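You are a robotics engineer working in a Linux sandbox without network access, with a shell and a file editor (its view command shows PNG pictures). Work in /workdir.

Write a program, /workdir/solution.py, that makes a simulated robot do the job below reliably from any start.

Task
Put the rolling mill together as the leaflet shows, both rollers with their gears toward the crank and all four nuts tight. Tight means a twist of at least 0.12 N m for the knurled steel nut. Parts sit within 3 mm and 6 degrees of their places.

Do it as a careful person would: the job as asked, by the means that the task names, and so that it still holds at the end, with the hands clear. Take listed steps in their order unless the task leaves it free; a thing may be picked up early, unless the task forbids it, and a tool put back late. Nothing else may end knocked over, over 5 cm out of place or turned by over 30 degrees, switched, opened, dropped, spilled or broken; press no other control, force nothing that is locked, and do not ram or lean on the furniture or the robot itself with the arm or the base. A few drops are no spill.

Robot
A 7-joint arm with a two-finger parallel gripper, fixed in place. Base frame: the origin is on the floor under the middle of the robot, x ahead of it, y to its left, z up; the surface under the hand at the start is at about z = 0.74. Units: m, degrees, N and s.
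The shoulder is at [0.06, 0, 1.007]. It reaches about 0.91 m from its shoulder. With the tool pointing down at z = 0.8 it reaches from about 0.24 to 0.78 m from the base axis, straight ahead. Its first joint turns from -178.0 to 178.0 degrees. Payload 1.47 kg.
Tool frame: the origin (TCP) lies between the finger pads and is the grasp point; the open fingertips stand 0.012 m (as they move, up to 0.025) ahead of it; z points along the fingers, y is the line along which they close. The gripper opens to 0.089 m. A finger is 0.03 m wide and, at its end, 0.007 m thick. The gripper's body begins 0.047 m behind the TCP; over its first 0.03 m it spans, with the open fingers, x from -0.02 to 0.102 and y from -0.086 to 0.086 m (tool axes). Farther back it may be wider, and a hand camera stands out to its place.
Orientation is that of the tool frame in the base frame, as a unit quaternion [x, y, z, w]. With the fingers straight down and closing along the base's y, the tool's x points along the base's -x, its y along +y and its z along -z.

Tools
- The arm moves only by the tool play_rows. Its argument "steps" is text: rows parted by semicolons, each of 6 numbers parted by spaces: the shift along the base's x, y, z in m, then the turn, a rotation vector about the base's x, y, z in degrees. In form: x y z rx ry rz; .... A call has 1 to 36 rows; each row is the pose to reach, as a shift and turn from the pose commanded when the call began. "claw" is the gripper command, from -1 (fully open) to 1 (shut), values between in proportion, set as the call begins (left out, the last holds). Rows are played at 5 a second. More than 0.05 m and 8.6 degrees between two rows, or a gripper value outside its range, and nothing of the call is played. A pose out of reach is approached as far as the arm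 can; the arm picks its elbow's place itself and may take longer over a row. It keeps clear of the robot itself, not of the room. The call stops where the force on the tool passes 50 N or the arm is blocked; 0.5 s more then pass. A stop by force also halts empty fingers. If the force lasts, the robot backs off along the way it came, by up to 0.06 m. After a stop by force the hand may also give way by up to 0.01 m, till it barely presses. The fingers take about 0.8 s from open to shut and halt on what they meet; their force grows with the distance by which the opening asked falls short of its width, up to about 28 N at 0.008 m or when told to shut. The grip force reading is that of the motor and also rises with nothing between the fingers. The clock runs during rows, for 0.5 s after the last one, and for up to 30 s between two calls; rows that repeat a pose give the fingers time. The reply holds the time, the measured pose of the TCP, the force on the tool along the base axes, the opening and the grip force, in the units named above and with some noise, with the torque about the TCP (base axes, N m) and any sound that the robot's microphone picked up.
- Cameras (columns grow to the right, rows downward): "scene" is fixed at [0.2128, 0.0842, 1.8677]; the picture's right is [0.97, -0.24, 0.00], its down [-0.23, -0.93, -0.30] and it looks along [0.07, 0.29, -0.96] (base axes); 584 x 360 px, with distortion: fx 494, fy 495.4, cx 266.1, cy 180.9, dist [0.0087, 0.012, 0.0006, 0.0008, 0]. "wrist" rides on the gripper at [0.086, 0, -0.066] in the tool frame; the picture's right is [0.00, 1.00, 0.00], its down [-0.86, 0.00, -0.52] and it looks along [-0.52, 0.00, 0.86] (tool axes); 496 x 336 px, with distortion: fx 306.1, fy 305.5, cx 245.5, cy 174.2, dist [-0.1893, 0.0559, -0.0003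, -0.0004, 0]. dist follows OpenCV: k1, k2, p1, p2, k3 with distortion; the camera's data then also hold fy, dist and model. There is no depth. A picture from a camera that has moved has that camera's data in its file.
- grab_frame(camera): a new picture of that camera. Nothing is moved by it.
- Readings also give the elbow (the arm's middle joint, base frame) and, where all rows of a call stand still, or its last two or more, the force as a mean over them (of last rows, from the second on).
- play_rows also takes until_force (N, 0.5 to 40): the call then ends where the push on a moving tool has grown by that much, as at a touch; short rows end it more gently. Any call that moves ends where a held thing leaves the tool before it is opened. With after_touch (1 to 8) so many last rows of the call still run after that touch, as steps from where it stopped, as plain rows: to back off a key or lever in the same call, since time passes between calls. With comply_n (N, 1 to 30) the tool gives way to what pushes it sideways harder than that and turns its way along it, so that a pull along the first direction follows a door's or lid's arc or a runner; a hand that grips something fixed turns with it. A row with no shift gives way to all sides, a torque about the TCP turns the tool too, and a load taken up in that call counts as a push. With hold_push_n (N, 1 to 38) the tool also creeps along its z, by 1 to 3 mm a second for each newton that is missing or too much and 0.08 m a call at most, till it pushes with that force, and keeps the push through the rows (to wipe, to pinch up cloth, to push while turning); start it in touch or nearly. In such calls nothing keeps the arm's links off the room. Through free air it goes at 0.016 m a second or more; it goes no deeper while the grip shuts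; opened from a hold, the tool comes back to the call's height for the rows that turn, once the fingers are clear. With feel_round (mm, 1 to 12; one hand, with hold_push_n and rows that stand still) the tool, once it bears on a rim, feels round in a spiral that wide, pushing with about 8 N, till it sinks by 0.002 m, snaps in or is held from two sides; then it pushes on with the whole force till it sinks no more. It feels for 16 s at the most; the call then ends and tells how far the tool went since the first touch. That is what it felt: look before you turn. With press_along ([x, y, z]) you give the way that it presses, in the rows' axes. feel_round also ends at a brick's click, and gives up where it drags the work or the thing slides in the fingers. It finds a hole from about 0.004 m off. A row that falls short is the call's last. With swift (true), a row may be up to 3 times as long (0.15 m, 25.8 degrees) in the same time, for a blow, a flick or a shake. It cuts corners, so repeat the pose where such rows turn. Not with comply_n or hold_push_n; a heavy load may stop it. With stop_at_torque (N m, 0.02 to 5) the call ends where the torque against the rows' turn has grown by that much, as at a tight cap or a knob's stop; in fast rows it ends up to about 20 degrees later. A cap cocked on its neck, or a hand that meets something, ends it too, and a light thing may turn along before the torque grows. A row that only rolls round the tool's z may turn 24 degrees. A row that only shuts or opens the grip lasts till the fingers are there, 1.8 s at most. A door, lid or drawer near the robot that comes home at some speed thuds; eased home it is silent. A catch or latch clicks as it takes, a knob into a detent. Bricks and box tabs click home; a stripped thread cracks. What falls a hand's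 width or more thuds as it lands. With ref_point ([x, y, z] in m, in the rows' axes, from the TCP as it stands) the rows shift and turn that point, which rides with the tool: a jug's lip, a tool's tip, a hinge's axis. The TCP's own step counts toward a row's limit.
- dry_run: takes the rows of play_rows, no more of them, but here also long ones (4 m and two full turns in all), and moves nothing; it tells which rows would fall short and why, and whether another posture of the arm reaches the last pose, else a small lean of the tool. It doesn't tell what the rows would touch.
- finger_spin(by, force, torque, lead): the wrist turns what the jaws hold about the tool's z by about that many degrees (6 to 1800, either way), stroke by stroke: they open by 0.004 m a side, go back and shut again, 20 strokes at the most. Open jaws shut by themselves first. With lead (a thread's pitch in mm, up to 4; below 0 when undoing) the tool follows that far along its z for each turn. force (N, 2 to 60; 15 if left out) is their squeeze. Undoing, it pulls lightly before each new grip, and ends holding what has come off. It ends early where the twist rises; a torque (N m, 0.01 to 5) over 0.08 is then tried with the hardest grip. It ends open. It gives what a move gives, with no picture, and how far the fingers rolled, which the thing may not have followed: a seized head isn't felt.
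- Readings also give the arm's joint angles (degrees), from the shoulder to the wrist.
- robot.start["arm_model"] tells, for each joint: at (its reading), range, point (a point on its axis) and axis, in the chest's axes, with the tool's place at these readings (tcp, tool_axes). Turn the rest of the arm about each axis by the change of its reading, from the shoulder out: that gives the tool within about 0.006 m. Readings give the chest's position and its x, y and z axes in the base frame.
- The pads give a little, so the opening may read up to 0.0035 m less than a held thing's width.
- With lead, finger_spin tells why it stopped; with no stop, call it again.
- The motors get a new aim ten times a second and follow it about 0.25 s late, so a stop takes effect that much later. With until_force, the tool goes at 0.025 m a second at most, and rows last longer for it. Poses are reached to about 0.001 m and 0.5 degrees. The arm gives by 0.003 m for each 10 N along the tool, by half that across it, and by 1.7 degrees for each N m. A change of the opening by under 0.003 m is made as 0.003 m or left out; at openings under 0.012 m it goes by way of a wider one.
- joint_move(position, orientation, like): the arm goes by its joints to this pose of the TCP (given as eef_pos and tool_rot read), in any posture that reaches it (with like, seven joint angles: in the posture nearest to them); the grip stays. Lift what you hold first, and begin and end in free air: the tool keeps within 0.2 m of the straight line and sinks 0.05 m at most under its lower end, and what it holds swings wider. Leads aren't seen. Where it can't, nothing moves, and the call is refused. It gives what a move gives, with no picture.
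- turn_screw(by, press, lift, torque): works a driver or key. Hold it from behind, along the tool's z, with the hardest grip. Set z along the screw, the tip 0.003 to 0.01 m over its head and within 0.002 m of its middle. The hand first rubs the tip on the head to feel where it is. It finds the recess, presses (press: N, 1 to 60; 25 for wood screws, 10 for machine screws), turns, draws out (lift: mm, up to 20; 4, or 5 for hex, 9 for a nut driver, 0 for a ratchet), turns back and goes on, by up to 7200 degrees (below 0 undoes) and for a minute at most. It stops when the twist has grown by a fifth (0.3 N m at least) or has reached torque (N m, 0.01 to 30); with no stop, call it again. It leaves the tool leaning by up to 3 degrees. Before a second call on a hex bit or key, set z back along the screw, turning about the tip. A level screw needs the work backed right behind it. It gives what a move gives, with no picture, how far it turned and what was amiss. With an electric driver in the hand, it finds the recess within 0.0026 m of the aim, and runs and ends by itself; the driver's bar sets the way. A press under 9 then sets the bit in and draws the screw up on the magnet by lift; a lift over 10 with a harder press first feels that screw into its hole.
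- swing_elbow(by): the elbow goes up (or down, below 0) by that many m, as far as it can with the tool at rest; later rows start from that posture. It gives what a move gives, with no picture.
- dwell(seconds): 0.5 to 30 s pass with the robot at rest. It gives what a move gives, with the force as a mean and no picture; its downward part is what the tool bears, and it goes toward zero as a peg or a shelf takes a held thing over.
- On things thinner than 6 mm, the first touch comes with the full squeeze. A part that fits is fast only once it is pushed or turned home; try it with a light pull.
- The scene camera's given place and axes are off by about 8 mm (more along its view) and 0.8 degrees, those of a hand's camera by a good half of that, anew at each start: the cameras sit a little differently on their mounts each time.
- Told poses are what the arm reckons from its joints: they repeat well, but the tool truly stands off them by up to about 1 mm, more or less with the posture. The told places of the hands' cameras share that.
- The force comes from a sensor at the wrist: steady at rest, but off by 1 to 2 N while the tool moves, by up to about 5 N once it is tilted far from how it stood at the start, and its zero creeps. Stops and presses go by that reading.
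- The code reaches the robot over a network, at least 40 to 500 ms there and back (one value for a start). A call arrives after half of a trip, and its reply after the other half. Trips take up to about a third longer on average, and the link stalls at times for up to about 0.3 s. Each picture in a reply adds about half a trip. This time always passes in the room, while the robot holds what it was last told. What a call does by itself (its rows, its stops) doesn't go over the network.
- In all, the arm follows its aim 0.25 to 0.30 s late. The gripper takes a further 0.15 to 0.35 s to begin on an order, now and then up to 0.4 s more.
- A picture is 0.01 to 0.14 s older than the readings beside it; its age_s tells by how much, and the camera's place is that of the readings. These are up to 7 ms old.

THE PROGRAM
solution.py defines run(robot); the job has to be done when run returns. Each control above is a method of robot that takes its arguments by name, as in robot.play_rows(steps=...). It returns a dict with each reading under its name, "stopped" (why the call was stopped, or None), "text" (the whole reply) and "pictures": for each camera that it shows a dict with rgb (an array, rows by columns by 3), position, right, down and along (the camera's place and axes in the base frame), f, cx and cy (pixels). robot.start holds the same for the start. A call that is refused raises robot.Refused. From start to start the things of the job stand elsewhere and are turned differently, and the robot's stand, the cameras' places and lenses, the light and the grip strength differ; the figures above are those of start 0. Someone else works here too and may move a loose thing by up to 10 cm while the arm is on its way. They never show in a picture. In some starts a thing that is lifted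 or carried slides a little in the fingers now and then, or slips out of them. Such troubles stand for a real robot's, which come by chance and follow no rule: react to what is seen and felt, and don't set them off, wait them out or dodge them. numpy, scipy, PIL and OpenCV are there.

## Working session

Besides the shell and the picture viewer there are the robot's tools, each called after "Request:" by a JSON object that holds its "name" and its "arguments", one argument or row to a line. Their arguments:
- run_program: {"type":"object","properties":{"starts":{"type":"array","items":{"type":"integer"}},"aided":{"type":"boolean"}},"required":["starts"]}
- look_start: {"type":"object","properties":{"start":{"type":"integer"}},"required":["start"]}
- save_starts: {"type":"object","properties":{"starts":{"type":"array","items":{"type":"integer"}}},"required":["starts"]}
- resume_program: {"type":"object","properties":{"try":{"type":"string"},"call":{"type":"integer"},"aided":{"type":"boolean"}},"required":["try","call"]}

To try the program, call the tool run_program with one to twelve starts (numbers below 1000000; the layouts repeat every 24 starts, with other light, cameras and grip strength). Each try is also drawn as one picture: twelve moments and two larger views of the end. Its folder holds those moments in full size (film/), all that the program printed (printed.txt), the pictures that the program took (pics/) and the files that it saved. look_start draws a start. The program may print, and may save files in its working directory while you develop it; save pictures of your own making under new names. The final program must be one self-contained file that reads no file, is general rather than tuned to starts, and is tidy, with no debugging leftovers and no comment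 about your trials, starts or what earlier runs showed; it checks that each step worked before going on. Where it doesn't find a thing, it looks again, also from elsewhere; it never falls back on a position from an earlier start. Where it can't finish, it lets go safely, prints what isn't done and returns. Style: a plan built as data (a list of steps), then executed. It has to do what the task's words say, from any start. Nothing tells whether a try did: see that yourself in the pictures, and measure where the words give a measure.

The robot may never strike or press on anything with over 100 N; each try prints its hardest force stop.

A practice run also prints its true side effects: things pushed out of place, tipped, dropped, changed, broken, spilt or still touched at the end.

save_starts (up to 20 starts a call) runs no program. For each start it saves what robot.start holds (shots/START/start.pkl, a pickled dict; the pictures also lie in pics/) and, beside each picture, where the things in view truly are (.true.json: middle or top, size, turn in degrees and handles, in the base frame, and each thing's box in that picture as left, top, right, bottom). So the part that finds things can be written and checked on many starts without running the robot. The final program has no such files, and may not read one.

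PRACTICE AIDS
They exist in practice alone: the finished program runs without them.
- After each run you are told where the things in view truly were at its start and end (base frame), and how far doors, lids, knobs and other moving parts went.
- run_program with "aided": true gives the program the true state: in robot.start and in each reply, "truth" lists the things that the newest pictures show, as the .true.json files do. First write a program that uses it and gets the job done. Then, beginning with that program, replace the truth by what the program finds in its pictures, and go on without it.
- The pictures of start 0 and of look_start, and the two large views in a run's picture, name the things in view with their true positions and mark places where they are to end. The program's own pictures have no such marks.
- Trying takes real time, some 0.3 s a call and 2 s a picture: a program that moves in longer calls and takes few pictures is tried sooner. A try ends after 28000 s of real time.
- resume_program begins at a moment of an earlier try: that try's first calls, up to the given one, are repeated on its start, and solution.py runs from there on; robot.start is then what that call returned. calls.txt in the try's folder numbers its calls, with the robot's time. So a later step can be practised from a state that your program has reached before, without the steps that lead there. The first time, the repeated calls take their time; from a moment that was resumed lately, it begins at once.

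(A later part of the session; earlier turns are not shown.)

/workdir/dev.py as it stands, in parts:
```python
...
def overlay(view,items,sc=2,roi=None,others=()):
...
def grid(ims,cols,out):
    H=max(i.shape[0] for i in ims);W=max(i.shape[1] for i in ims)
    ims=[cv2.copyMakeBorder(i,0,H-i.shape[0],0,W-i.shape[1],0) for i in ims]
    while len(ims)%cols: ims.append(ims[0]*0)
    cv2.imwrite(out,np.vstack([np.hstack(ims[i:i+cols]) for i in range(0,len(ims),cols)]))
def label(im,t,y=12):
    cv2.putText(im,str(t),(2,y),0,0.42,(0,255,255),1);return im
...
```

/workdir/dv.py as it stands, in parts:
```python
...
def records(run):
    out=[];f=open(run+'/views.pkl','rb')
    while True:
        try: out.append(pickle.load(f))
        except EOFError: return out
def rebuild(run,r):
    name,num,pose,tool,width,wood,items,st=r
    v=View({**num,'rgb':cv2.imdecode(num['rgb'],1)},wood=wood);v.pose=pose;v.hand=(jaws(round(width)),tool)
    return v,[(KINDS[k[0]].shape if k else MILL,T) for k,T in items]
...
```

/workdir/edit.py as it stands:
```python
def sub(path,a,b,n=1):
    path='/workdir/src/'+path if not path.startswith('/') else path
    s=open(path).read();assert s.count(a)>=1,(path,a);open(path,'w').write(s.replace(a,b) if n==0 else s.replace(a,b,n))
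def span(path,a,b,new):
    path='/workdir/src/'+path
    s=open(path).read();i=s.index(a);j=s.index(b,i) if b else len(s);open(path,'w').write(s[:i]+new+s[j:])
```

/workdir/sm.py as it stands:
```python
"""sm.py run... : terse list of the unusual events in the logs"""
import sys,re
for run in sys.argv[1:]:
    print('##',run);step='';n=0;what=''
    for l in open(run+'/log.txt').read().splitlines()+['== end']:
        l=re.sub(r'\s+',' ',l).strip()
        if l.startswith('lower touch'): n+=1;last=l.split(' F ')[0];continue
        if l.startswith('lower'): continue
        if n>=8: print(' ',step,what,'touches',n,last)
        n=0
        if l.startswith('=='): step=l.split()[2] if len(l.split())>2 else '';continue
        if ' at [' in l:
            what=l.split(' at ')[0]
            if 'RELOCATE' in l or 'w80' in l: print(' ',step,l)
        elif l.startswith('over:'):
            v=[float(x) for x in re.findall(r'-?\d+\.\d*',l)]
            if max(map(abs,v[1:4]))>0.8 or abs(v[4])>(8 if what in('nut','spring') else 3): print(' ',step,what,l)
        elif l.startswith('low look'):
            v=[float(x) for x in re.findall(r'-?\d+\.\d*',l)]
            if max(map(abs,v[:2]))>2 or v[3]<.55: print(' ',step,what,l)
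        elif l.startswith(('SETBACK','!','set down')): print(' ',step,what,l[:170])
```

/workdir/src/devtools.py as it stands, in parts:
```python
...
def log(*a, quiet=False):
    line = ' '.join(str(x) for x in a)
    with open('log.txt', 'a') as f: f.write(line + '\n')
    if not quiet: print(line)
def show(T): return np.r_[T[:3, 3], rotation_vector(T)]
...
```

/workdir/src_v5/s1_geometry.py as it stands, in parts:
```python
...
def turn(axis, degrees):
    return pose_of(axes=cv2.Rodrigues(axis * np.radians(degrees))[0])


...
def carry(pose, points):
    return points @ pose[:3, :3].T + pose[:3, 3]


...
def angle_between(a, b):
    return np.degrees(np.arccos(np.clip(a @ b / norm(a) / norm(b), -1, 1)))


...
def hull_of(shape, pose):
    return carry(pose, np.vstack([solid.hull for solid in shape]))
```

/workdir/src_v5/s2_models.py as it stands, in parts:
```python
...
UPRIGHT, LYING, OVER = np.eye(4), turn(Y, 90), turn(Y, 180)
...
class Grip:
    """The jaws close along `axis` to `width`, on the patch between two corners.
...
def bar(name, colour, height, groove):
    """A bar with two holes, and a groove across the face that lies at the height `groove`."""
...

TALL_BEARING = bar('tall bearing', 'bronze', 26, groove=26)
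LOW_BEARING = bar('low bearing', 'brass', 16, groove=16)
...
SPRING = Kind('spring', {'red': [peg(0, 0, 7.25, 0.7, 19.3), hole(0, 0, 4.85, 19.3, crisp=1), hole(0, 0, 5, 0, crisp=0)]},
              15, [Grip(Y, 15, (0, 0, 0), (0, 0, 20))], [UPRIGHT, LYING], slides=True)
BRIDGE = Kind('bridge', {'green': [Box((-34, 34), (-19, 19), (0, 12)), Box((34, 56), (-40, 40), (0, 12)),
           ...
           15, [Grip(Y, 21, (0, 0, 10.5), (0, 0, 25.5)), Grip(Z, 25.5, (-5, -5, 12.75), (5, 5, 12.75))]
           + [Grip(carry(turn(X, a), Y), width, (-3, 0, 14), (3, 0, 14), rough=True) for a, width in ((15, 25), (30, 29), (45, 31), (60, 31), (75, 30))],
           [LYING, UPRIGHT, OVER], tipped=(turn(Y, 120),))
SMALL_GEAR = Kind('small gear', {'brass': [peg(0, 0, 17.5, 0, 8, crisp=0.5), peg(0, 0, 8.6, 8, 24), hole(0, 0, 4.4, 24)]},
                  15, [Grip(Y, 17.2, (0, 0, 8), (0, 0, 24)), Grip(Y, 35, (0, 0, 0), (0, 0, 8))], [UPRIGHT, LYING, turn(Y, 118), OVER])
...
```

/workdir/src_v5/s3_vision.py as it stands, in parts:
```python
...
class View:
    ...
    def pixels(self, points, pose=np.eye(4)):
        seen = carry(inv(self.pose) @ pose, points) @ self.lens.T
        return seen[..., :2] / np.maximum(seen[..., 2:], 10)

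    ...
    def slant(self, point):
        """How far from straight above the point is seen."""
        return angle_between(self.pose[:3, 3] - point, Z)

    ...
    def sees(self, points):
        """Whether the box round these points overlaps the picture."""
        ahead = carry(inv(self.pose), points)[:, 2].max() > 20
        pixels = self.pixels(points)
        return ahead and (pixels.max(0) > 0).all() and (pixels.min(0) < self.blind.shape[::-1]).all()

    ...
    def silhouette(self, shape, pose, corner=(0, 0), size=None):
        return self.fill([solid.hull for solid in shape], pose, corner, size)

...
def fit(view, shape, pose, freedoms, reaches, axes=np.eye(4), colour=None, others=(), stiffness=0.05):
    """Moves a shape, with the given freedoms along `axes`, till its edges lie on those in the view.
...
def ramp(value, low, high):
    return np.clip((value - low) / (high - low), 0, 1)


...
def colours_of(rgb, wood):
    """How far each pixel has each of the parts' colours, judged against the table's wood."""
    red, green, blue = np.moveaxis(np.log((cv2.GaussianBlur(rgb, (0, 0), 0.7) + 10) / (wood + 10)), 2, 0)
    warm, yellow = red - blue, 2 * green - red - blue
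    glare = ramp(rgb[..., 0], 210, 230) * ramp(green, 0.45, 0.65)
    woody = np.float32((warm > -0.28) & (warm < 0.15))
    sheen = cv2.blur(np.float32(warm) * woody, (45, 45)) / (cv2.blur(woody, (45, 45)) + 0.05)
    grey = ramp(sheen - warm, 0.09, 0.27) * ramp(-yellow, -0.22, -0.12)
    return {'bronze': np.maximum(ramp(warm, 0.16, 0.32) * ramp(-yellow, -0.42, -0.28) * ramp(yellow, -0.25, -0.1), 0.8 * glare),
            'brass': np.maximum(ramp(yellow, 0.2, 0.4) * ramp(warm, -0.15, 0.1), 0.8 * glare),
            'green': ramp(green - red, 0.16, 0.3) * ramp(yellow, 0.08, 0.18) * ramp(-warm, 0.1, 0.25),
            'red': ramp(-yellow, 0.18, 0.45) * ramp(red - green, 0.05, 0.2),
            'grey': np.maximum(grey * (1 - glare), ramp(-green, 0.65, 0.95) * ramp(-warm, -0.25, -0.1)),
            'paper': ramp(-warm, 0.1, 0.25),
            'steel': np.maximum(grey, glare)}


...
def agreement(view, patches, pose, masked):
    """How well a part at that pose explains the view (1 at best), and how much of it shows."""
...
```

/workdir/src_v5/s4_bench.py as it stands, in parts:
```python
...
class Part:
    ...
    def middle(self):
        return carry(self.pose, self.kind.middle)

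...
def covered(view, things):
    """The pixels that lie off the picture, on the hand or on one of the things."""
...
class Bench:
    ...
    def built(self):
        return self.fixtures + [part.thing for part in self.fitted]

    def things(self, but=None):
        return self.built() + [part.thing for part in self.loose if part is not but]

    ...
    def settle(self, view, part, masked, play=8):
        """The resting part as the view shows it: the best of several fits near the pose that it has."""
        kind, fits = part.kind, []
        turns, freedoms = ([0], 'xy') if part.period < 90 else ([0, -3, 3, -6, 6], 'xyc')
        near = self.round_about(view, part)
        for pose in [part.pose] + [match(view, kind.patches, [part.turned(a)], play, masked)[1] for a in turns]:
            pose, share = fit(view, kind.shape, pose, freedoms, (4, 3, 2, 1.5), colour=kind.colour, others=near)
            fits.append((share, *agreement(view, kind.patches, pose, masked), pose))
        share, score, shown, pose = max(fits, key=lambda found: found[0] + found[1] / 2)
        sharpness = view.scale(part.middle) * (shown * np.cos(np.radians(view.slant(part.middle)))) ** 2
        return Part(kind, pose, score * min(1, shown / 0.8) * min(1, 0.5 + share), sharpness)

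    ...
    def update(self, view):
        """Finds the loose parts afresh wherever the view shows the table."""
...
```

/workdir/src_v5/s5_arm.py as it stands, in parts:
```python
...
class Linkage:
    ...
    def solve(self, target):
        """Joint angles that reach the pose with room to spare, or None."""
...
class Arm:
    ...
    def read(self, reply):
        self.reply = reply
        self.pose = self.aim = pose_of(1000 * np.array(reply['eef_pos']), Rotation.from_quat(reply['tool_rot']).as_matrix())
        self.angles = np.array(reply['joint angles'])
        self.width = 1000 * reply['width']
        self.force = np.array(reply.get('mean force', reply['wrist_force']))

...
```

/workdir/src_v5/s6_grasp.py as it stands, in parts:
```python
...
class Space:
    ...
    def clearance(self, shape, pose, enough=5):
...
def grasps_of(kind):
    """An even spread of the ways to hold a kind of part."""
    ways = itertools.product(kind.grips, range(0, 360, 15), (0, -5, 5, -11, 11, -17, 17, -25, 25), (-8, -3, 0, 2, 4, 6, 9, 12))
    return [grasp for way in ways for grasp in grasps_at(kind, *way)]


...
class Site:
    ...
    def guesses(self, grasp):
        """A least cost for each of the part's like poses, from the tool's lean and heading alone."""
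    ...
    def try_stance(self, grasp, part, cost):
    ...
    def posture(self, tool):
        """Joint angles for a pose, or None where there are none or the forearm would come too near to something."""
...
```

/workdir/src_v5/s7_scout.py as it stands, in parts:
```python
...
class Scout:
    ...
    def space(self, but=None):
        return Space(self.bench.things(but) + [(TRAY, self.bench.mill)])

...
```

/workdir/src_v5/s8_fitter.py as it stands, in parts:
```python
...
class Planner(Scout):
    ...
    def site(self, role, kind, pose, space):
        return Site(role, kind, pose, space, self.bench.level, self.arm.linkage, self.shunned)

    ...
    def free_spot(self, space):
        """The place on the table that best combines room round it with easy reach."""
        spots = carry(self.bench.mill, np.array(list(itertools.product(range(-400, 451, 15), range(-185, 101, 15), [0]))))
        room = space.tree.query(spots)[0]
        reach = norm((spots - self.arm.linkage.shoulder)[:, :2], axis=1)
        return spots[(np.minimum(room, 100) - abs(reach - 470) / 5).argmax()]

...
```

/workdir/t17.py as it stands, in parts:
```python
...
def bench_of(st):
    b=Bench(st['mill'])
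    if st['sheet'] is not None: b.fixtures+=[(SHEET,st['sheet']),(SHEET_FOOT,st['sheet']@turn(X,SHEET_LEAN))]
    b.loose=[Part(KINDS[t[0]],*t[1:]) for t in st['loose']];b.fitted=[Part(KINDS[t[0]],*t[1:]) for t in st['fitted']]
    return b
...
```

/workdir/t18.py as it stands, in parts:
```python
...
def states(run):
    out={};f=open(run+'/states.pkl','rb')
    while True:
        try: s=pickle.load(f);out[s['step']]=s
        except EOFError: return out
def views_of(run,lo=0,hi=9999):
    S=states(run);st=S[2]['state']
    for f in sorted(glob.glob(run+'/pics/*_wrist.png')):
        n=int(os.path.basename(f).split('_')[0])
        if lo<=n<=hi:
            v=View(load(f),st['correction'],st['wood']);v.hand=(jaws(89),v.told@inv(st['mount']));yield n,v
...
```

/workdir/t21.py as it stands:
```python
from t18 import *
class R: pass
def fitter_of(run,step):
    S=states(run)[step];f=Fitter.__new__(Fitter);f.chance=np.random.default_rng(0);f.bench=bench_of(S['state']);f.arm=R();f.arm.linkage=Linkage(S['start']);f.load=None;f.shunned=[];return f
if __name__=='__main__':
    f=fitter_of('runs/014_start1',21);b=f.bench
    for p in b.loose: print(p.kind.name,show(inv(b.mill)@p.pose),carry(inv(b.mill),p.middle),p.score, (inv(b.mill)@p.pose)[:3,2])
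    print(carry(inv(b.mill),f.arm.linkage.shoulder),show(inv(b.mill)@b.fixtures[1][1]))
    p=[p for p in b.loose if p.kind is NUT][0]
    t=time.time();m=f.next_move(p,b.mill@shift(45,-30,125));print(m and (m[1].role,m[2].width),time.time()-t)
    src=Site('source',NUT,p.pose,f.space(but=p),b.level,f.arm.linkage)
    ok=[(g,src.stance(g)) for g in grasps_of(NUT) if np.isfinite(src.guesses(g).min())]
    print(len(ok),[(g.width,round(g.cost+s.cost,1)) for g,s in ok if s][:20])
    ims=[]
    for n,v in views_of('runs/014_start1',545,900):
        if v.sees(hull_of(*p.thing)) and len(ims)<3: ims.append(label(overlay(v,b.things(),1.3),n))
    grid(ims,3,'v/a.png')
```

```bash
cd /workdir && python sm.py runs/021_start{52,53,54,56,59} | cut -c1-150 | grep -v "set down h -\?0\.\|there is no spring\| ! "; grep -v "^travel\|pic" runs/021_start48/log.txt | cut -c1-140 | sed -n 7,32p;  cat > t40.py <<'EOF'
from t21 import *
for run,step in (('runs/021_start48',3),('runs/021_start54',3),('runs/021_start54',2)):
    f=fitter_of(run,step);b=f.bench
    print(run,step,[(p.middle.round(),round(p.score,2),round(p.sharpness,2)) for p in b.loose if p.kind is TALL_BEARING])
EOF
python t40.py
```

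```text
## runs/021_start52
  2 tall bearing SETBACK the jaws did not get the tall bearing
  2 tall bearing SETBACK the arm was stopped: stopped in row 6: the held thing left the tool; the commanded pose is now the measured one
  2 tall bearing at [-264. -69. 10.] tilt 90 direct w80/88 lean 45/45
  2 tall bearing over: w 80.0 slid [ 0.89 -0. 1.01] turn 4.1
  2 tall bearing touches 11 lower touch h 1.7 entry 106
  5 spring over: w 15.2 slid [ 0.13 -0. 0.16] turn -9.9
  5 spring touches 20 lower touch h 73.0 entry 74
  9 low bearing touches 8 lower touch h 2.0 entry 60
  10 low bearing SETBACK the arm was stopped: stopped in row 10: the held thing left the tool; the commanded pose is now the measured one
  10 low bearing over: w 20.0 slid [1.3 0. 1.33] turn 0.9
  11 roller low look [-2.33 0.25 0. ] score 0.91
## runs/021_start53
  2 tall bearing SETBACK the arm was stopped: stopped in row 4: the held thing left the tool; the commanded pose is now the measured one
  7 spring SETBACK the arm was stopped: the held thing left the tool; the commanded pose is now the measured one
  7 low bearing at [-210. 109. 8.] tilt 0 RELOCATE(0) w20/28 lean 0/0
## runs/021_start54
  2 tall bearing touches 16 lower touch h 67.6 entry 82
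  3 tall bearing SETBACK there is no tall bearing that the hand can bring to its place
  15 nut over: w 20.5 slid [0.83 0. 0.91] turn 1.6
  17 nut at [ 138. -215. 11.] tilt 90 RELOCATE(90) w21/29 lean 15/15
## runs/021_start56
  12 bearing cap low look [1.32 7.39 0. ] score 0.00
  12 bearing cap SETBACK the bearing cap is not where it was
  12 bearing cap touches 12 lower touch h 14.5 entry 32
## runs/021_start59
  3 tall bearing SETBACK the jaws did not get the tall bearing
  3 tall bearing at [-350. 261. 13.] tilt 0 RELOCATE(90) w80/88 lean 69/21
  3 tall bearing at [-401. -185. 10.] tilt 90 RELOCATE(0) w80/88 lean 30/60
  3 tall bearing SETBACK something is in the way of the tall bearing
  3 tall bearing at [-400. -185. 10.] tilt 90 RELOCATE(0) w80/88 lean 30/60
  3 tall bearing SETBACK something is in the way of the tall bearing
  3 tall bearing at [-401. -185. 10.] tilt 90 RELOCATE(0) w80/88 lean 15/75
  8 spring over: w 15.2 slid [ 0.88 -0. 0.83] turn 6.2
  10 low bearing touches 26 lower touch h 0.4 entry 60
  16 nut over: w 20.5 slid [-2.87 -0. -2.52] turn -18.8
  16 nut SETBACK the nut slid in the jaws
parts [2, 1, 1, 2, 2, 2, 2, 4, 4]
== step 2 fit a tall bearing call 60 clock 82.8 real 219
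tall bearing at [-353. -228.   13.] tilt 0 direct w20/28 lean 0/0
 low look [-0.01 -0.01  0.  ] score 0.87
 gripped w 19.9 F [ 0.2  -0.19  0.78] in hand [-0.29  0.01  0.42] share 0.67
 over: w 19.9 slid [0.04 0.   0.04] turn -0.3
 mill seen [0.17 0.05] share 0.83
  lower touch h 63.7 entry 79 F [-0.3 -0.6  0.1] aim [0. 0.] off [-0.13 -0.04]
  lower touch h 63.8 entry 79 F [ 0.4 -0.2  0.3] aim [0. 0.] off [-0.03  0.26]
  lower free h 56.3 entry 79 F [ 0.1 -0.3 -0.2] aim [0.4 0. ] off [0.07 0.06]
  lower free h 4.3 entry 79 F [ 0.1 -0.2 -0.2] aim [0.4 0. ] off [ 0.57 -0.24]
  lower free h -1.1 entry 79 F [ 0.  -0.4  0.4] aim [0.4 0. ] off [ 0.37 -0.24]
 seated 4 at 0: 1.36 above: 0.84 h 5
== step 3 fit a tall bearing call 108 clock 212.8 real 327
  SETBACK there is no tall bearing that the hand can bring to its place
  SETBACK there is no tall bearing that the hand can bring to its place
  SETBACK there is no tall bearing that the hand can bring to its place
  SETBACK there is no tall bearing that the hand can bring to its place
  SETBACK there is no tall bearing that the hand can bring to its place
  SETBACK there is no tall bearing that the hand can bring to its place
  SETBACK there is no tall bearing that the hand can bring to its place
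  SETBACK there is no tall bearing that the hand can bring to its place
runs/021_start48 3 [(array([ 87., 488., 753.]), np.float32(0.57), np.float64(0.99))]
runs/021_start54 3 [(array([323., 399., 753.]), np.float32(0.62), np.float64(0.64))]
runs/021_start54 2 [(array([768., 402., 753.]), np.float32(0.91), np.float64(0.73)), (array([323., 399., 753.]), np.float32(0.62), np.float64(0.64))]
```

```bash
cd /workdir && cat > t41.py <<'EOF'
from t21 import *
ims=[]
for run,lo,hi,kind in (('runs/021_start48',30,170,TALL_BEARING),('runs/021_start54',100,190,TALL_BEARING)):
    f=fitter_of(run,3);b=f.bench;p=[p for p in b.loose if p.kind is kind][0];b.loose.remove(p);k=0
    for n,v in views_of(run,lo,hi):
        m=covered(v,b.built())
        if v.sees(hull_of(*p.thing)) and v.slant(p.middle)<35 and agreement(v,kind.patches,p.pose,m)[1]>.9 and k<6:
            q=b.settle(v,p,m);c=v.pixels(p.middle);k+=1
            sh=fit(v,kind.shape,q.pose,'xyc',(1.5,),colour=kind.colour)[1]
            a=label(overlay(v,[q.thing],2,roi=(c[0],c[1],130,110)),'%d sc %.2f agr %.2f sh %.2f'%(n,q.score,agreement(v,kind.patches,q.pose,m)[0],sh))
            g=cv2.getRectSubPix(cv2.resize(np.uint8(np.dstack([v.colours['bronze']]*3)*255),None,fx=2,fy=2),(260,220),(float(c[0]*2),float(c[1]*2)))
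            ims.append(np.vstack([a,g]))
            ins=cv2.erode(v.silhouette(*q.thing),np.ones((5,5)))>0;r,g_,bl=np.log((np.median(v.rgb[ins],0)+10)/(states(run)[3]['state']['wood']+10))
            print(run,n,np.median(v.rgb[ins],0),'warm %.2f yellow %.2f green %.2f'%(r-bl,2*g_-r-bl,g_),states(run)[3]['state']['wood'])
grid(ims,6,'v/a.png')
EOF
python t41.py
```

```text
runs/021_start48 71 [238.49 163.87  91.64] warm 0.30 yellow 0.19 green 0.31 [162.44 117.42  84.84]
runs/021_start48 74 [249.53 208.38 128.85] warm 0.03 yellow 0.29 green 0.54 [162.44 117.42  84.84]
runs/021_start48 78 [253.5  195.56 111.56] warm 0.18 yellow 0.28 green 0.48 [162.44 117.42  84.84]
runs/021_start48 82 [250.93 195.59 117.32] warm 0.12 yellow 0.25 green 0.48 [162.44 117.42  84.84]
runs/021_start48 137 [253.34 190.21 108.73] warm 0.20 yellow 0.26 green 0.45 [162.44 117.42  84.84]
runs/021_start48 170 [253.04 186.16 103.59] warm 0.24 yellow 0.26 green 0.43 [162.44 117.42  84.84]
runs/021_start54 165 [202.92 144.02  81.49] warm 0.34 yellow 0.15 green 0.19 [150.34 117.66  87.13]
runs/021_start54 169 [246.63 184.67 111.59] warm 0.25 yellow 0.15 green 0.42 [150.34 117.66  87.13]
```

View /workdir/v/a.png

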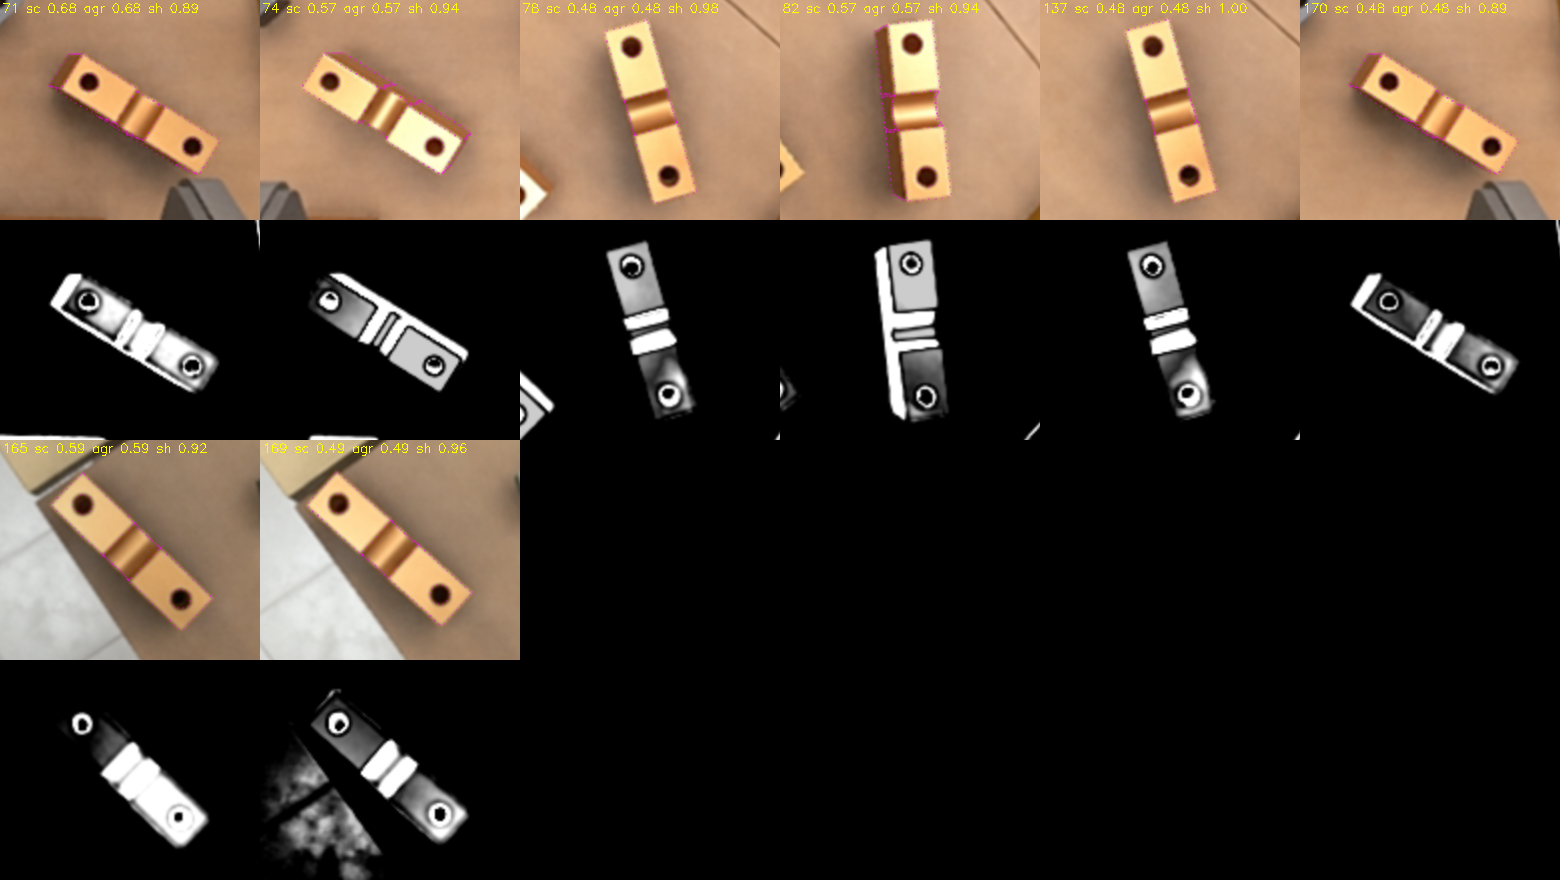

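```bash
cd /workdir && sed -n '/== step 3/,/== step 4/p' runs/021_start59/log.txt | grep -v "round" | grep -v "^travel" | cut -c1-140 | head -32;  sed -n '/== step 7/,/== step 8/p' runs/021_start53/log.txt | grep -v "round" | grep -v "^travel" | cut -c1-140 | head -16; sed -n '/== step 8/,$p' runs/021_start53/log.txt | grep -v "round" | grep -v "^travel" | cut -c1-140 | head -4; python - <<'EOF'
from t21 import *
run='runs/021_start53';f=fitter_of(run,8);b=f.bench
print([(p.kind.name,carry(inv(b.mill),p.middle).round(),round(p.score,2)) for p in b.loose if p.kind is SPRING],show(inv(b.mill)@b.fixtures[1][1]))
pt=np.array([358,691,747.]);ims=[]
for n,v in views_of(run,states(run)[7]['calls'],states(run)[8]['calls']+60):
    c=v.pixels(pt)
    if v.sees(pt[None]) and 20<c[0]<550 and 20<c[1]<370 and len(ims)<6: ims.append(label(overlay(v,b.things(),1.6,roi=(c[0],c[1],220,180)),'%d slant %.0f'%(n,v.slant(pt))))
run='runs/021_start59'
for r in records(run):
    if r[0].startswith('dbg_03') and r[0].endswith(('low','grip')):
        v,items=rebuild(run,r);ims.append(label(overlay(v,items,.65),r[0]))
grid(ims,6,'v/a.png')
EOF
```

```text
== step 3 fit a tall bearing call 116 clock 199.4 real 316
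tall bearing at [-392.  206.   13.] tilt 0 direct w20/28 lean 15/15
 low look [ 0.46 -0.13  0.  ] score 0.89
   pic dbg_03_008_low
  SETBACK the jaws did not get the tall bearing
 rests ['1.47', '0.76', '1.13'] 1
tall bearing at [-350.  261.   13.] tilt 0 RELOCATE(90) w80/88 lean 69/21
 low look [0.37 0.11 0.  ] score 0.95
   pic dbg_03_009_low
 gripped w 80.9 F [-0.94  0.32 -1.47] in hand [ 0.14  0.24 -0.05] share 0.00
   pic dbg_03_010_grip
  set down h -0.1
 rests ['0.56', '1.15', '0.80'] 5
tall bearing at [-401. -185.   10.] tilt 90 RELOCATE(0) w80/88 lean 30/60
 low look [-0.19 -0.37  0.  ] score 0.88
   pic dbg_03_015_low
  SETBACK something is in the way of the tall bearing
 rests ['0.56', '1.19', '0.82'] 5
tall bearing at [-400. -185.   10.] tilt 90 RELOCATE(0) w80/88 lean 30/60
 low look [-0.08 -0.27  0.  ] score 0.90
   pic dbg_03_020_low
  SETBACK something is in the way of the tall bearing
 rests ['0.58', '1.18', '0.87'] 5
tall bearing at [-401. -185.   10.] tilt 90 RELOCATE(0) w80/88 lean 15/75
 low look [ 0.03 -0.    0.  ] score 0.92
   pic dbg_03_025_low
 gripped w 80.0 F [0.72 0.65 0.21] in hand [-0.19  0.23  0.07] share 0.52
   pic dbg_03_026_grip
  set down h 0.7
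 rests ['1.31', '0.67', '1.00'] 5
tall bearing at [-401. -185.   13.] tilt 0 direct w20/28 lean 0/0
 low look [ 0.42 -0.45  0.  ] score 0.90
== step 7 fit a spring call 361 clock 672.1 real 665
spring at [-328.  112.   10.] tilt 0 direct w15/23 lean 15/15
 low look [-0.19 -0.41  0.  ] score 0.92
   pic dbg_07_047_low
 gripped w 15.2 F [-0.05 -0.06  0.39] in hand [0.26 0.45 0.34] share 0.58
   pic dbg_07_048_grip
      ! 380 joint_move the held thing left the tool; the commanded pose is now the measured one []
  SETBACK the arm was stopped: the held thing left the tool; the commanded pose is now the measured one
   pic dbg_07_049_trouble
 rests ['0.91', '1.35'] 1
low bearing at [-210.  109.    8.] tilt 0 RELOCATE(0) w20/28 lean 0/0
 low look [0.15 0.03 0.  ] score 0.92
   pic dbg_07_050_low
 gripped w 20.1 F [0.24 0.38 0.14] in hand [-0.44  0.55 -0.14] share 0.78
   pic dbg_07_051_grip
  set down h -0.2
== step 8 fit a spring call 506 clock 997.3 real 1014
 rests ['1.00', '1.29'] 1
  SETBACK there is no spring that the hand can bring to its place
 rests ['0.95', '1.38'] 1
[('spring', array([-306.,  175.,    7.]), np.float32(0.85))] [-60.   192.     0.   -27.96  -1.87   7.51]
```

View /workdir/v/a.png

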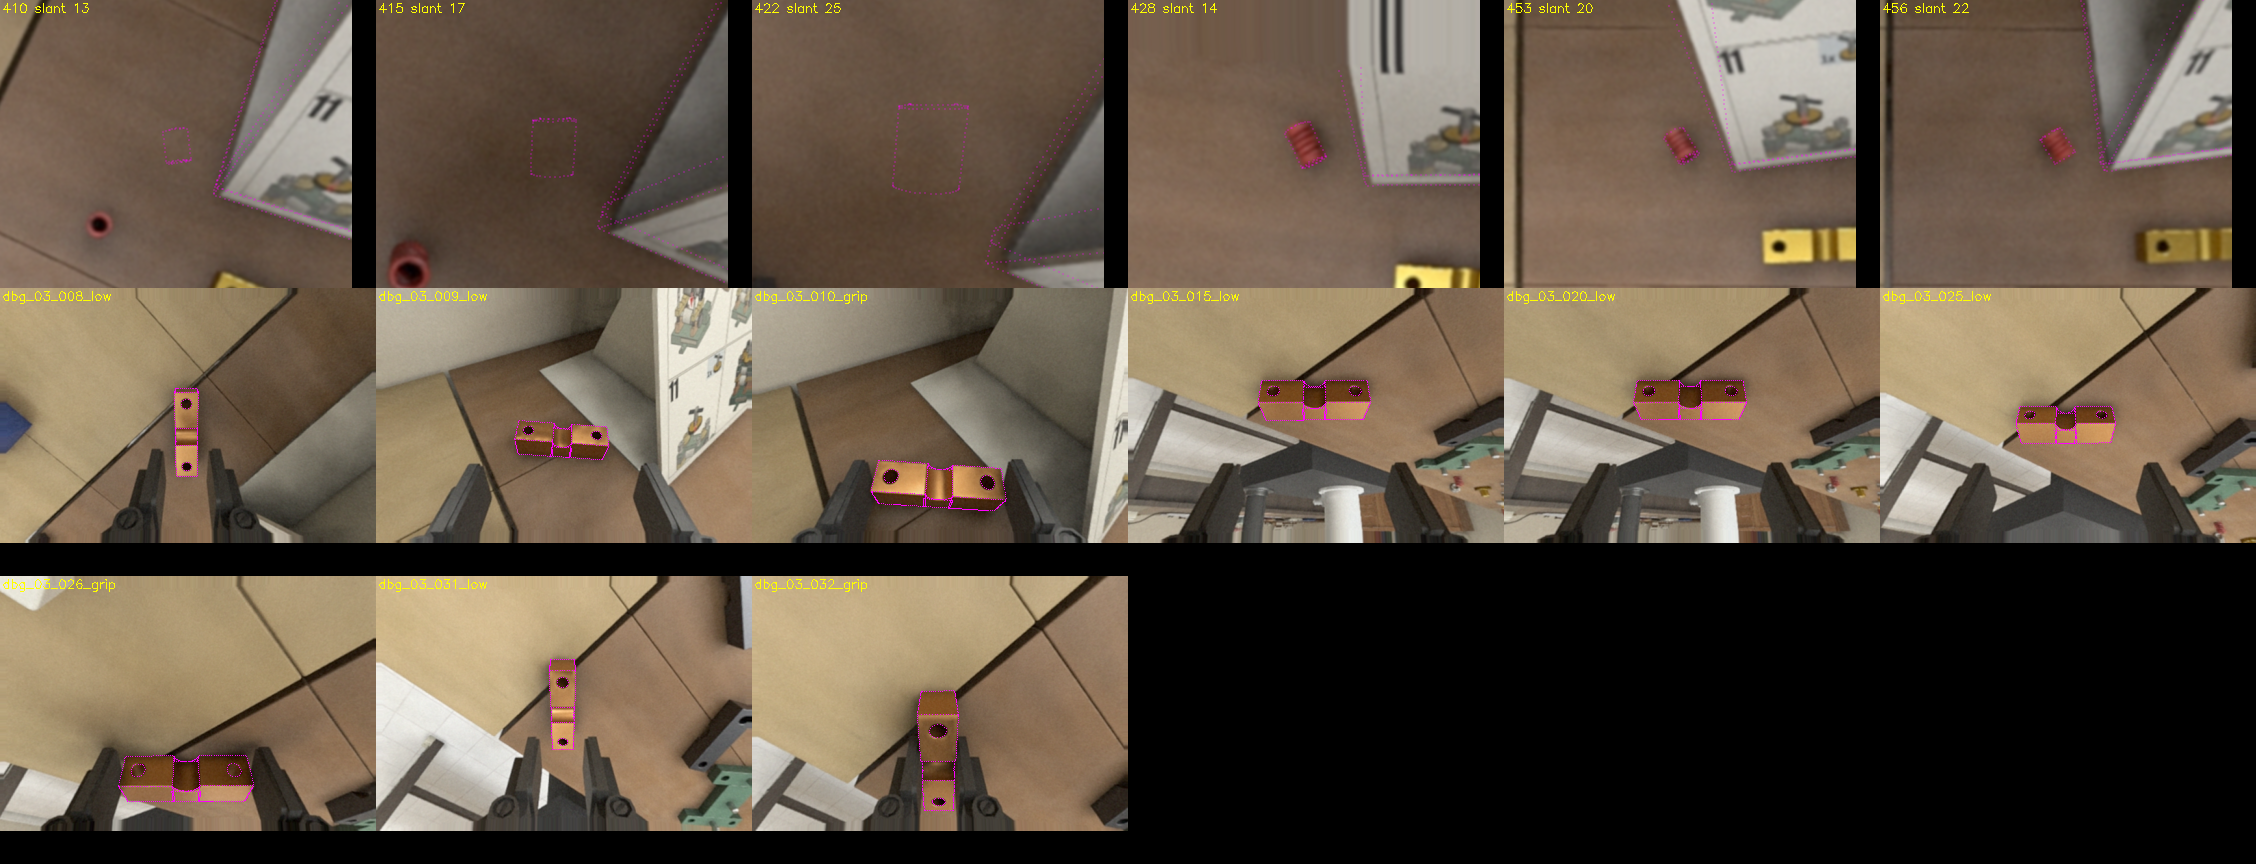

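```bash
cd /workdir && head -3 runs/021_start59/calls.txt; cat > t42.py <<'EOF'
from t21 import *
import collections
run='runs/021_start53';f=fitter_of(run,8);b=f.bench;b.upset.add(SPRING)
p=[p for p in b.loose if p.kind is SPRING][0];print((inv(b.mill)@p.pose)[:3,2],norm((p.middle-f.arm.linkage.shoulder)[:2]))
sp=f.space(but=p);src=f.site('source',SPRING,p.pose,sp);C=collections.Counter()
for g in grasps_of(SPRING):
    gs=src.guesses(g)
    for k in np.flatnonzero(np.isfinite(gs)):
        tool=src.poses[k]@g.tool;lean=round(angle_between(-tool[:3,2],Z)/15)*15
        if abs(tool[2,1])>.3: continue
        why='room' if sp.clearance(g.hand,tool)<=.8 else 'ik' if f.arm.linkage.solve(tool) is None else 'forearm' if src.posture(tool) is None else 'ok' if src.try_stance(g,src.poses[k],0) else 'way'
        C[(lean,int(np.sign((inv(b.mill)@tool)[1,2])),why)]+=1
print(sorted(C.items()))
EOF
python t42.py
```

```text
1 0.1 s grab_frame
2 1.9 s joint_move
3 3.6 s joint_move
[ 0.53 -0.85  0.  ] 752.2291615326433
[((0, -1, 'room'), 14), ((0, 1, 'room'), 12), ((15, -1, 'room'), 12), ((15, 1, 'room'), 12), ((30, -1, 'room'), 12), ((30, 1, 'room'), 12), ((45, -1, 'ik'), 4), ((45, -1, 'room'), 4), ((45, 1, 'room'), 8), ((60, -1, 'ik'), 6), ((60, 1, 'room'), 6)]
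```

```bash
cd /workdir && python - <<'EOF'
from edit import *
sub('s2_models.py','''TALL_BEARING = bar(''','''def slanting(z, widths):
    """Rough grips on a round part at that height, from nearly across it to nearly along it."""
    return [Grip(carry(turn(X, 15 * k), Y), width, (-3, 0, z), (3, 0, z), rough=True) for k, width in enumerate(widths, 1)]


TALL_BEARING = bar(''')
span('s2_models.py',"\n           + [Grip(carry(turn(X, a), Y), width","\n           [LYING, UPRIGHT, OVER], tipped","\n           + slanting(14, (25, 29, 31, 31, 30)),")
sub('s2_models.py',"15, [Grip(Y, 15, (0, 0, 0), (0, 0, 20))], [UPRIGHT, LYING], slides=True)","""15, [Grip(Y, 15, (0, 0, 0), (0, 0, 20)), Grip(Z, 20, (-5, -5, 10), (5, 5, 10))] + slanting(10, (19, 23, 24, 24, 23)),
              [UPRIGHT, LYING], slides=True)""")
sub('s8_fitter.py',"range(-400, 451, 15)","range(-330, 451, 15)")
sub('s3_vision.py',"""    return {'bronze': np.maximum(ramp(warm, 0.16, 0.32) * ramp(-yellow, -0.42, -0.28) * ramp(yellow, -0.25, -0.1), 0.8 * glare),
""","""    gleam = ramp(green, 0.12, 0.3) * ramp(yellow, 0.05, 0.13) * ramp(warm, -0.05, 0.08)
    ruddy = ramp(warm, 0.16, 0.32) * ramp(yellow, -0.25, -0.1)
    return {'bronze': np.maximum(np.maximum(ruddy, gleam) * ramp(-yellow, -0.42, -0.28), 0.8 * glare),
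""")
sub('s4_bench.py',"min(1, 0.5 + share)","min(1.25, 0.5 + share)")
EOF
cat > t43.py <<'EOF'
"""single-view detection on logged sweeps, against the run's own survey"""
import sys,glob
SRC=sys.argv[1]
from t18 import *
if SRC!='src':
    import t18,t17,dv,dev
    code="".join(open(f).read() for f in sorted(glob.glob(f"/workdir/{SRC}/s[0-9]_*.py")))
    for m in (sys.modules['__main__'],): exec(compile(code,'old.py','exec'),m.__dict__)
    for m in (t18,t17,dv,dev):
        for k in ('View','Bench','Part','KINDS','SHEET','SHEET_FOOT'): setattr(m,k,globals()[k])
import collections
tot=collections.Counter();miss=collections.Counter();sc=collections.defaultdict(list)
for run in sys.argv[2:]:
    S=states(run);ref=bench_of(S[2]['state'])
    for n,v in views_of(run,S[1]['calls']+1,S[2]['calls']):
        b=bench_of(S[2]['state']);b.loose=[];b.update(v);m=covered(v,b.built())
        for p in ref.loose:
            if v.sees(hull_of(*p.thing)) and v.slant(p.middle)<30 and agreement(v,p.kind.patches,p.pose,m)[1]>.9:
                tot[p.kind.name]+=1;q=[q for q in b.loose if q.kind is p.kind and norm(q.middle-p.middle)<5]
                if q: sc[p.kind.name].append(q[0].score)
                else: miss[p.kind.name]+=1;print('miss',run[5:],n,p.kind.name,carry(inv(b.mill),p.middle)[:2].round(),'ref %.2f'%p.score,flush=True)
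        for q in b.loose:
            if not any(q.kind is p.kind and norm(q.middle-p.middle)<8 for p in ref.loose):
                print('extra',run[5:],n,q.kind.name,carry(inv(b.mill),q.middle)[:2].round(),'%.2f'%q.score,[p.kind.name for p in ref.loose if norm(q.middle-p.middle)<30],flush=True)
for k in tot: print(k,tot[k],'missed',miss[k],'score p5 %.2f med %.2f'%tuple(np.percentile(sc[k],[5,50])))
EOF
python t42.py; R="runs/021_start48 runs/021_start54 runs/021_start56 runs/021_start49 runs/021_start59 runs/019_start10 runs/019_start25 runs/020_start3 runs/020_start6"; (timeout 560 python t43.py src $R > v/t43new.txt 2>&1 &) ; timeout 560 python t43.py src_v5 $R > v/t43old.txt 2>&1; sleep 5; cat v/t43old.txt; echo NEW; cat v/t43new.txt
```

```text
[ 0.53 -0.85  0.  ] 752.2291615326433
[((0, -1, 'ik'), 2), ((0, -1, 'room'), 986), ((0, 1, 'ik'), 6), ((0, 1, 'room'), 204), ((15, -1, 'room'), 592), ((15, 1, 'ik'), 28), ((15, 1, 'room'), 564), ((30, -1, 'ik'), 4), ((30, -1, 'room'), 428), ((30, 1, 'ik'), 220), ((30, 1, 'room'), 212), ((45, -1, 'ik'), 4), ((45, -1, 'room'), 292), ((45, 1, 'ik'), 248), ((45, 1, 'room'), 104), ((60, -1, 'ik'), 6), ((60, 1, 'ik'), 384), ((60, 1, 'room'), 6)]
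extra 021_start48 54 nut [253.  -3.] 0.52 []
extra 021_start48 58 nut [260.  73.] 0.59 []
extra 021_start54 39 nut [-96.  77.] 0.67 ['large gear']
extra 021_start54 54 nut [252.  -3.] 0.51 []
extra 021_start54 57 nut [259.  73.] 0.64 []
extra 021_start56 42 nut [ 190. -152.] 0.90 ['nut']
miss 021_start56 46 nut [ 179. -153.] ref 0.72
extra 021_start56 46 nut [ 189. -152.] 0.81 ['nut']
extra 021_start56 50 nut [ 189. -151.] 0.83 ['nut']
extra 021_start56 55 nut [316. -55.] 0.84 ['nut']
extra 021_start56 60 nut [310. -54.] 0.82 ['nut']
extra 021_start56 60 nut [326. -10.] 0.58 ['roller']
extra 021_start56 60 nut [281. -10.] 0.51 ['roller']
extra 021_start56 64 nut [-98. -42.] 0.67 ['low bearing']
extra 021_start56 64 nut [124. -34.] 0.53 ['large gear']
extra 021_start49 39 small gear [ 205. -166.] 0.65 ['large gear']
extra 021_start49 39 nut [-265. -147.] 0.63 []
extra 021_start49 51 nut [152. 142.] 0.68 ['nut']
extra 021_start49 55 nut [252.  -3.] 0.51 []
extra 021_start49 55 nut [280.  -9.] 0.57 ['roller']
extra 021_start49 59 nut [258.  74.] 0.52 []
extra 021_start59 36 nut [ 68. 104.] 0.54 ['small gear']
miss 021_start59 40 nut [ 116. -200.] ref 0.61
extra 021_start59 40 nut [ 114. -209.] 0.94 ['nut']
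miss 021_start59 43 nut [ 116. -200.] ref 0.61
extra 021_start59 43 nut [ 115. -208.] 0.97 ['nut']
extra 021_start59 43 nut [361.  57.] 0.67 []
extra 021_start59 47 nut [273.  54.] 0.53 []
extra 021_start59 54 nut [251.  -3.] 0.55 []
extra 021_start59 58 nut [256.  74.] 0.52 []
extra 019_start10 32 nut [ 110. -102.] 0.56 ['small gear']
extra 019_start10 36 nut [255.  64.] 0.58 []
extra 019_start10 61 nut [-72. -67.] 0.60 ['large gear']
extra 019_start10 61 nut [258.  73.] 0.55 []
extra 019_start25 41 small gear [ 205. -166.] 0.60 ['large gear']
extra 019_start25 41 nut [-266. -146.] 0.70 []
extra 019_start25 53 nut [148. 143.] 0.65 ['nut']
extra 019_start25 57 bearing cap [283.  -5.] 0.66 ['roller']
extra 019_start25 61 nut [256.  73.] 0.53 []
extra 020_start3 52 nut [358.  -4.] 0.54 []
extra 020_start3 52 nut [326.  -8.] 0.66 ['roller']
extra 020_start3 57 bearing cap [284.  -9.] 0.64 ['roller']
extra 020_start3 57 nut [104. -55.] 0.78 ['nut']
extra 020_start3 60 small gear [-216.   13.] 0.54 ['low bearing']
extra 020_start3 60 nut [256.  73.] 0.62 []
extra 020_start6 39 nut [-92.  78.] 0.56 []
extra 020_start6 53 bearing cap [297. -13.] 0.55 ['roller']
spring 36 missed 0 score p5 0.84 med 0.89
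small gear 33 missed 0 score p5 0.71 med 0.94
bridge 8 missed 0 score p5 0.90 med 0.91
nut 63 missed 3 score p5 0.84 med 0.91
roller 33 missed 0 score p5 0.81 med 0.89
large gear 14 missed 0 score p5 0.67 med 0.79
low bearing 10 missed 0 score p5 0.80 med 0.88
tall bearing 5 missed 0 score p5 0.75 med 0.83
bearing cap 2 missed 0 score p5 0.90 med 0.92
NEW
extra 021_start48 54 nut [253.  -3.] 0.52 []
extra 021_start48 58 nut [260.  73.] 0.59 []
extra 021_start54 39 nut [-96.  77.] 0.67 ['large gear']
extra 021_start54 54 nut [252.  -3.] 0.51 []
extra 021_start54 57 nut [259.  73.] 0.64 []
extra 021_start56 42 nut [ 190. -152.] 1.12 ['nut']
miss 021_start56 46 nut [ 179. -153.] ref 0.72
extra 021_start56 46 nut [ 189. -152.] 1.01 ['nut']
extra 021_start56 50 nut [ 189. -151.] 1.04 ['nut']
extra 021_start56 55 nut [316. -55.] 0.93 ['nut']
extra 021_start56 60 nut [310. -54.] 0.82 ['nut']
extra 021_start56 60 nut [326. -10.] 0.58 ['roller']
extra 021_start56 60 nut [281. -10.] 0.51 ['roller']
extra 021_start56 64 nut [-98. -42.] 0.67 ['low bearing']
extra 021_start56 64 nut [124. -34.] 0.53 ['large gear']
extra 021_start49 39 small gear [ 205. -166.] 0.65 ['large gear']
extra 021_start49 39 nut [-265. -147.] 0.63 []
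extra 021_start49 51 nut [152. 142.] 0.68 ['nut']
extra 021_start49 55 nut [252.  -3.] 0.51 []
extra 021_start49 55 nut [280.  -9.] 0.57 ['roller']
extra 021_start49 59 nut [258.  74.] 0.52 []
extra 021_start59 36 nut [ 68. 104.] 0.54 ['small gear']
miss 021_start59 40 nut [ 116. -200.] ref 0.61
extra 021_start59 40 nut [ 114. -209.] 1.03 ['nut']
miss 021_start59 43 nut [ 116. -200.] ref 0.61
extra 021_start59 43 nut [ 115. -208.] 0.99 ['nut']
extra 021_start59 43 nut [361.  57.] 0.67 []
extra 021_start59 47 nut [273.  54.] 0.53 []
extra 021_start59 54 nut [251.  -3.] 0.55 []
extra 021_start59 58 nut [256.  74.] 0.52 []
extra 019_start10 36 nut [255.  64.] 0.58 []
extra 019_start10 61 nut [-72. -67.] 0.64 ['large gear']
extra 019_start10 61 nut [258.  73.] 0.55 []
extra 019_start25 41 small gear [ 205. -166.] 0.60 ['large gear']
extra 019_start25 41 nut [-266. -146.] 0.70 []
extra 019_start25 53 nut [148. 143.] 0.65 ['nut']
extra 019_start25 57 bearing cap [283.  -5.] 0.68 ['roller']
extra 019_start25 61 nut [256.  73.] 0.53 []
extra 020_start3 52 nut [358.  -4.] 0.54 []
extra 020_start3 52 nut [326.  -8.] 0.66 ['roller']
extra 020_start3 57 bearing cap [284.  -9.] 0.64 ['roller']
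extra 020_start3 57 nut [104. -55.] 0.78 ['nut']
extra 020_start3 60 nut [256.  73.] 0.62 []
extra 020_start6 39 nut [-92.  78.] 0.56 []
extra 020_start6 53 bearing cap [297. -13.] 0.57 ['roller']
spring 36 missed 0 score p5 1.02 med 1.11
small gear 33 missed 0 score p5 0.88 med 1.15
bridge 8 missed 0 score p5 1.11 med 1.13
nut 63 missed 3 score p5 0.89 med 1.07
roller 33 missed 0 score p5 0.89 med 1.01
large gear 14 missed 0 score p5 0.76 med 0.88
low bearing 10 missed 0 score p5 1.01 med 1.10
tall bearing 5 missed 0 score p5 1.07 med 1.08
bearing cap 2 missed 0 score p5 1.12 med 1.16
```

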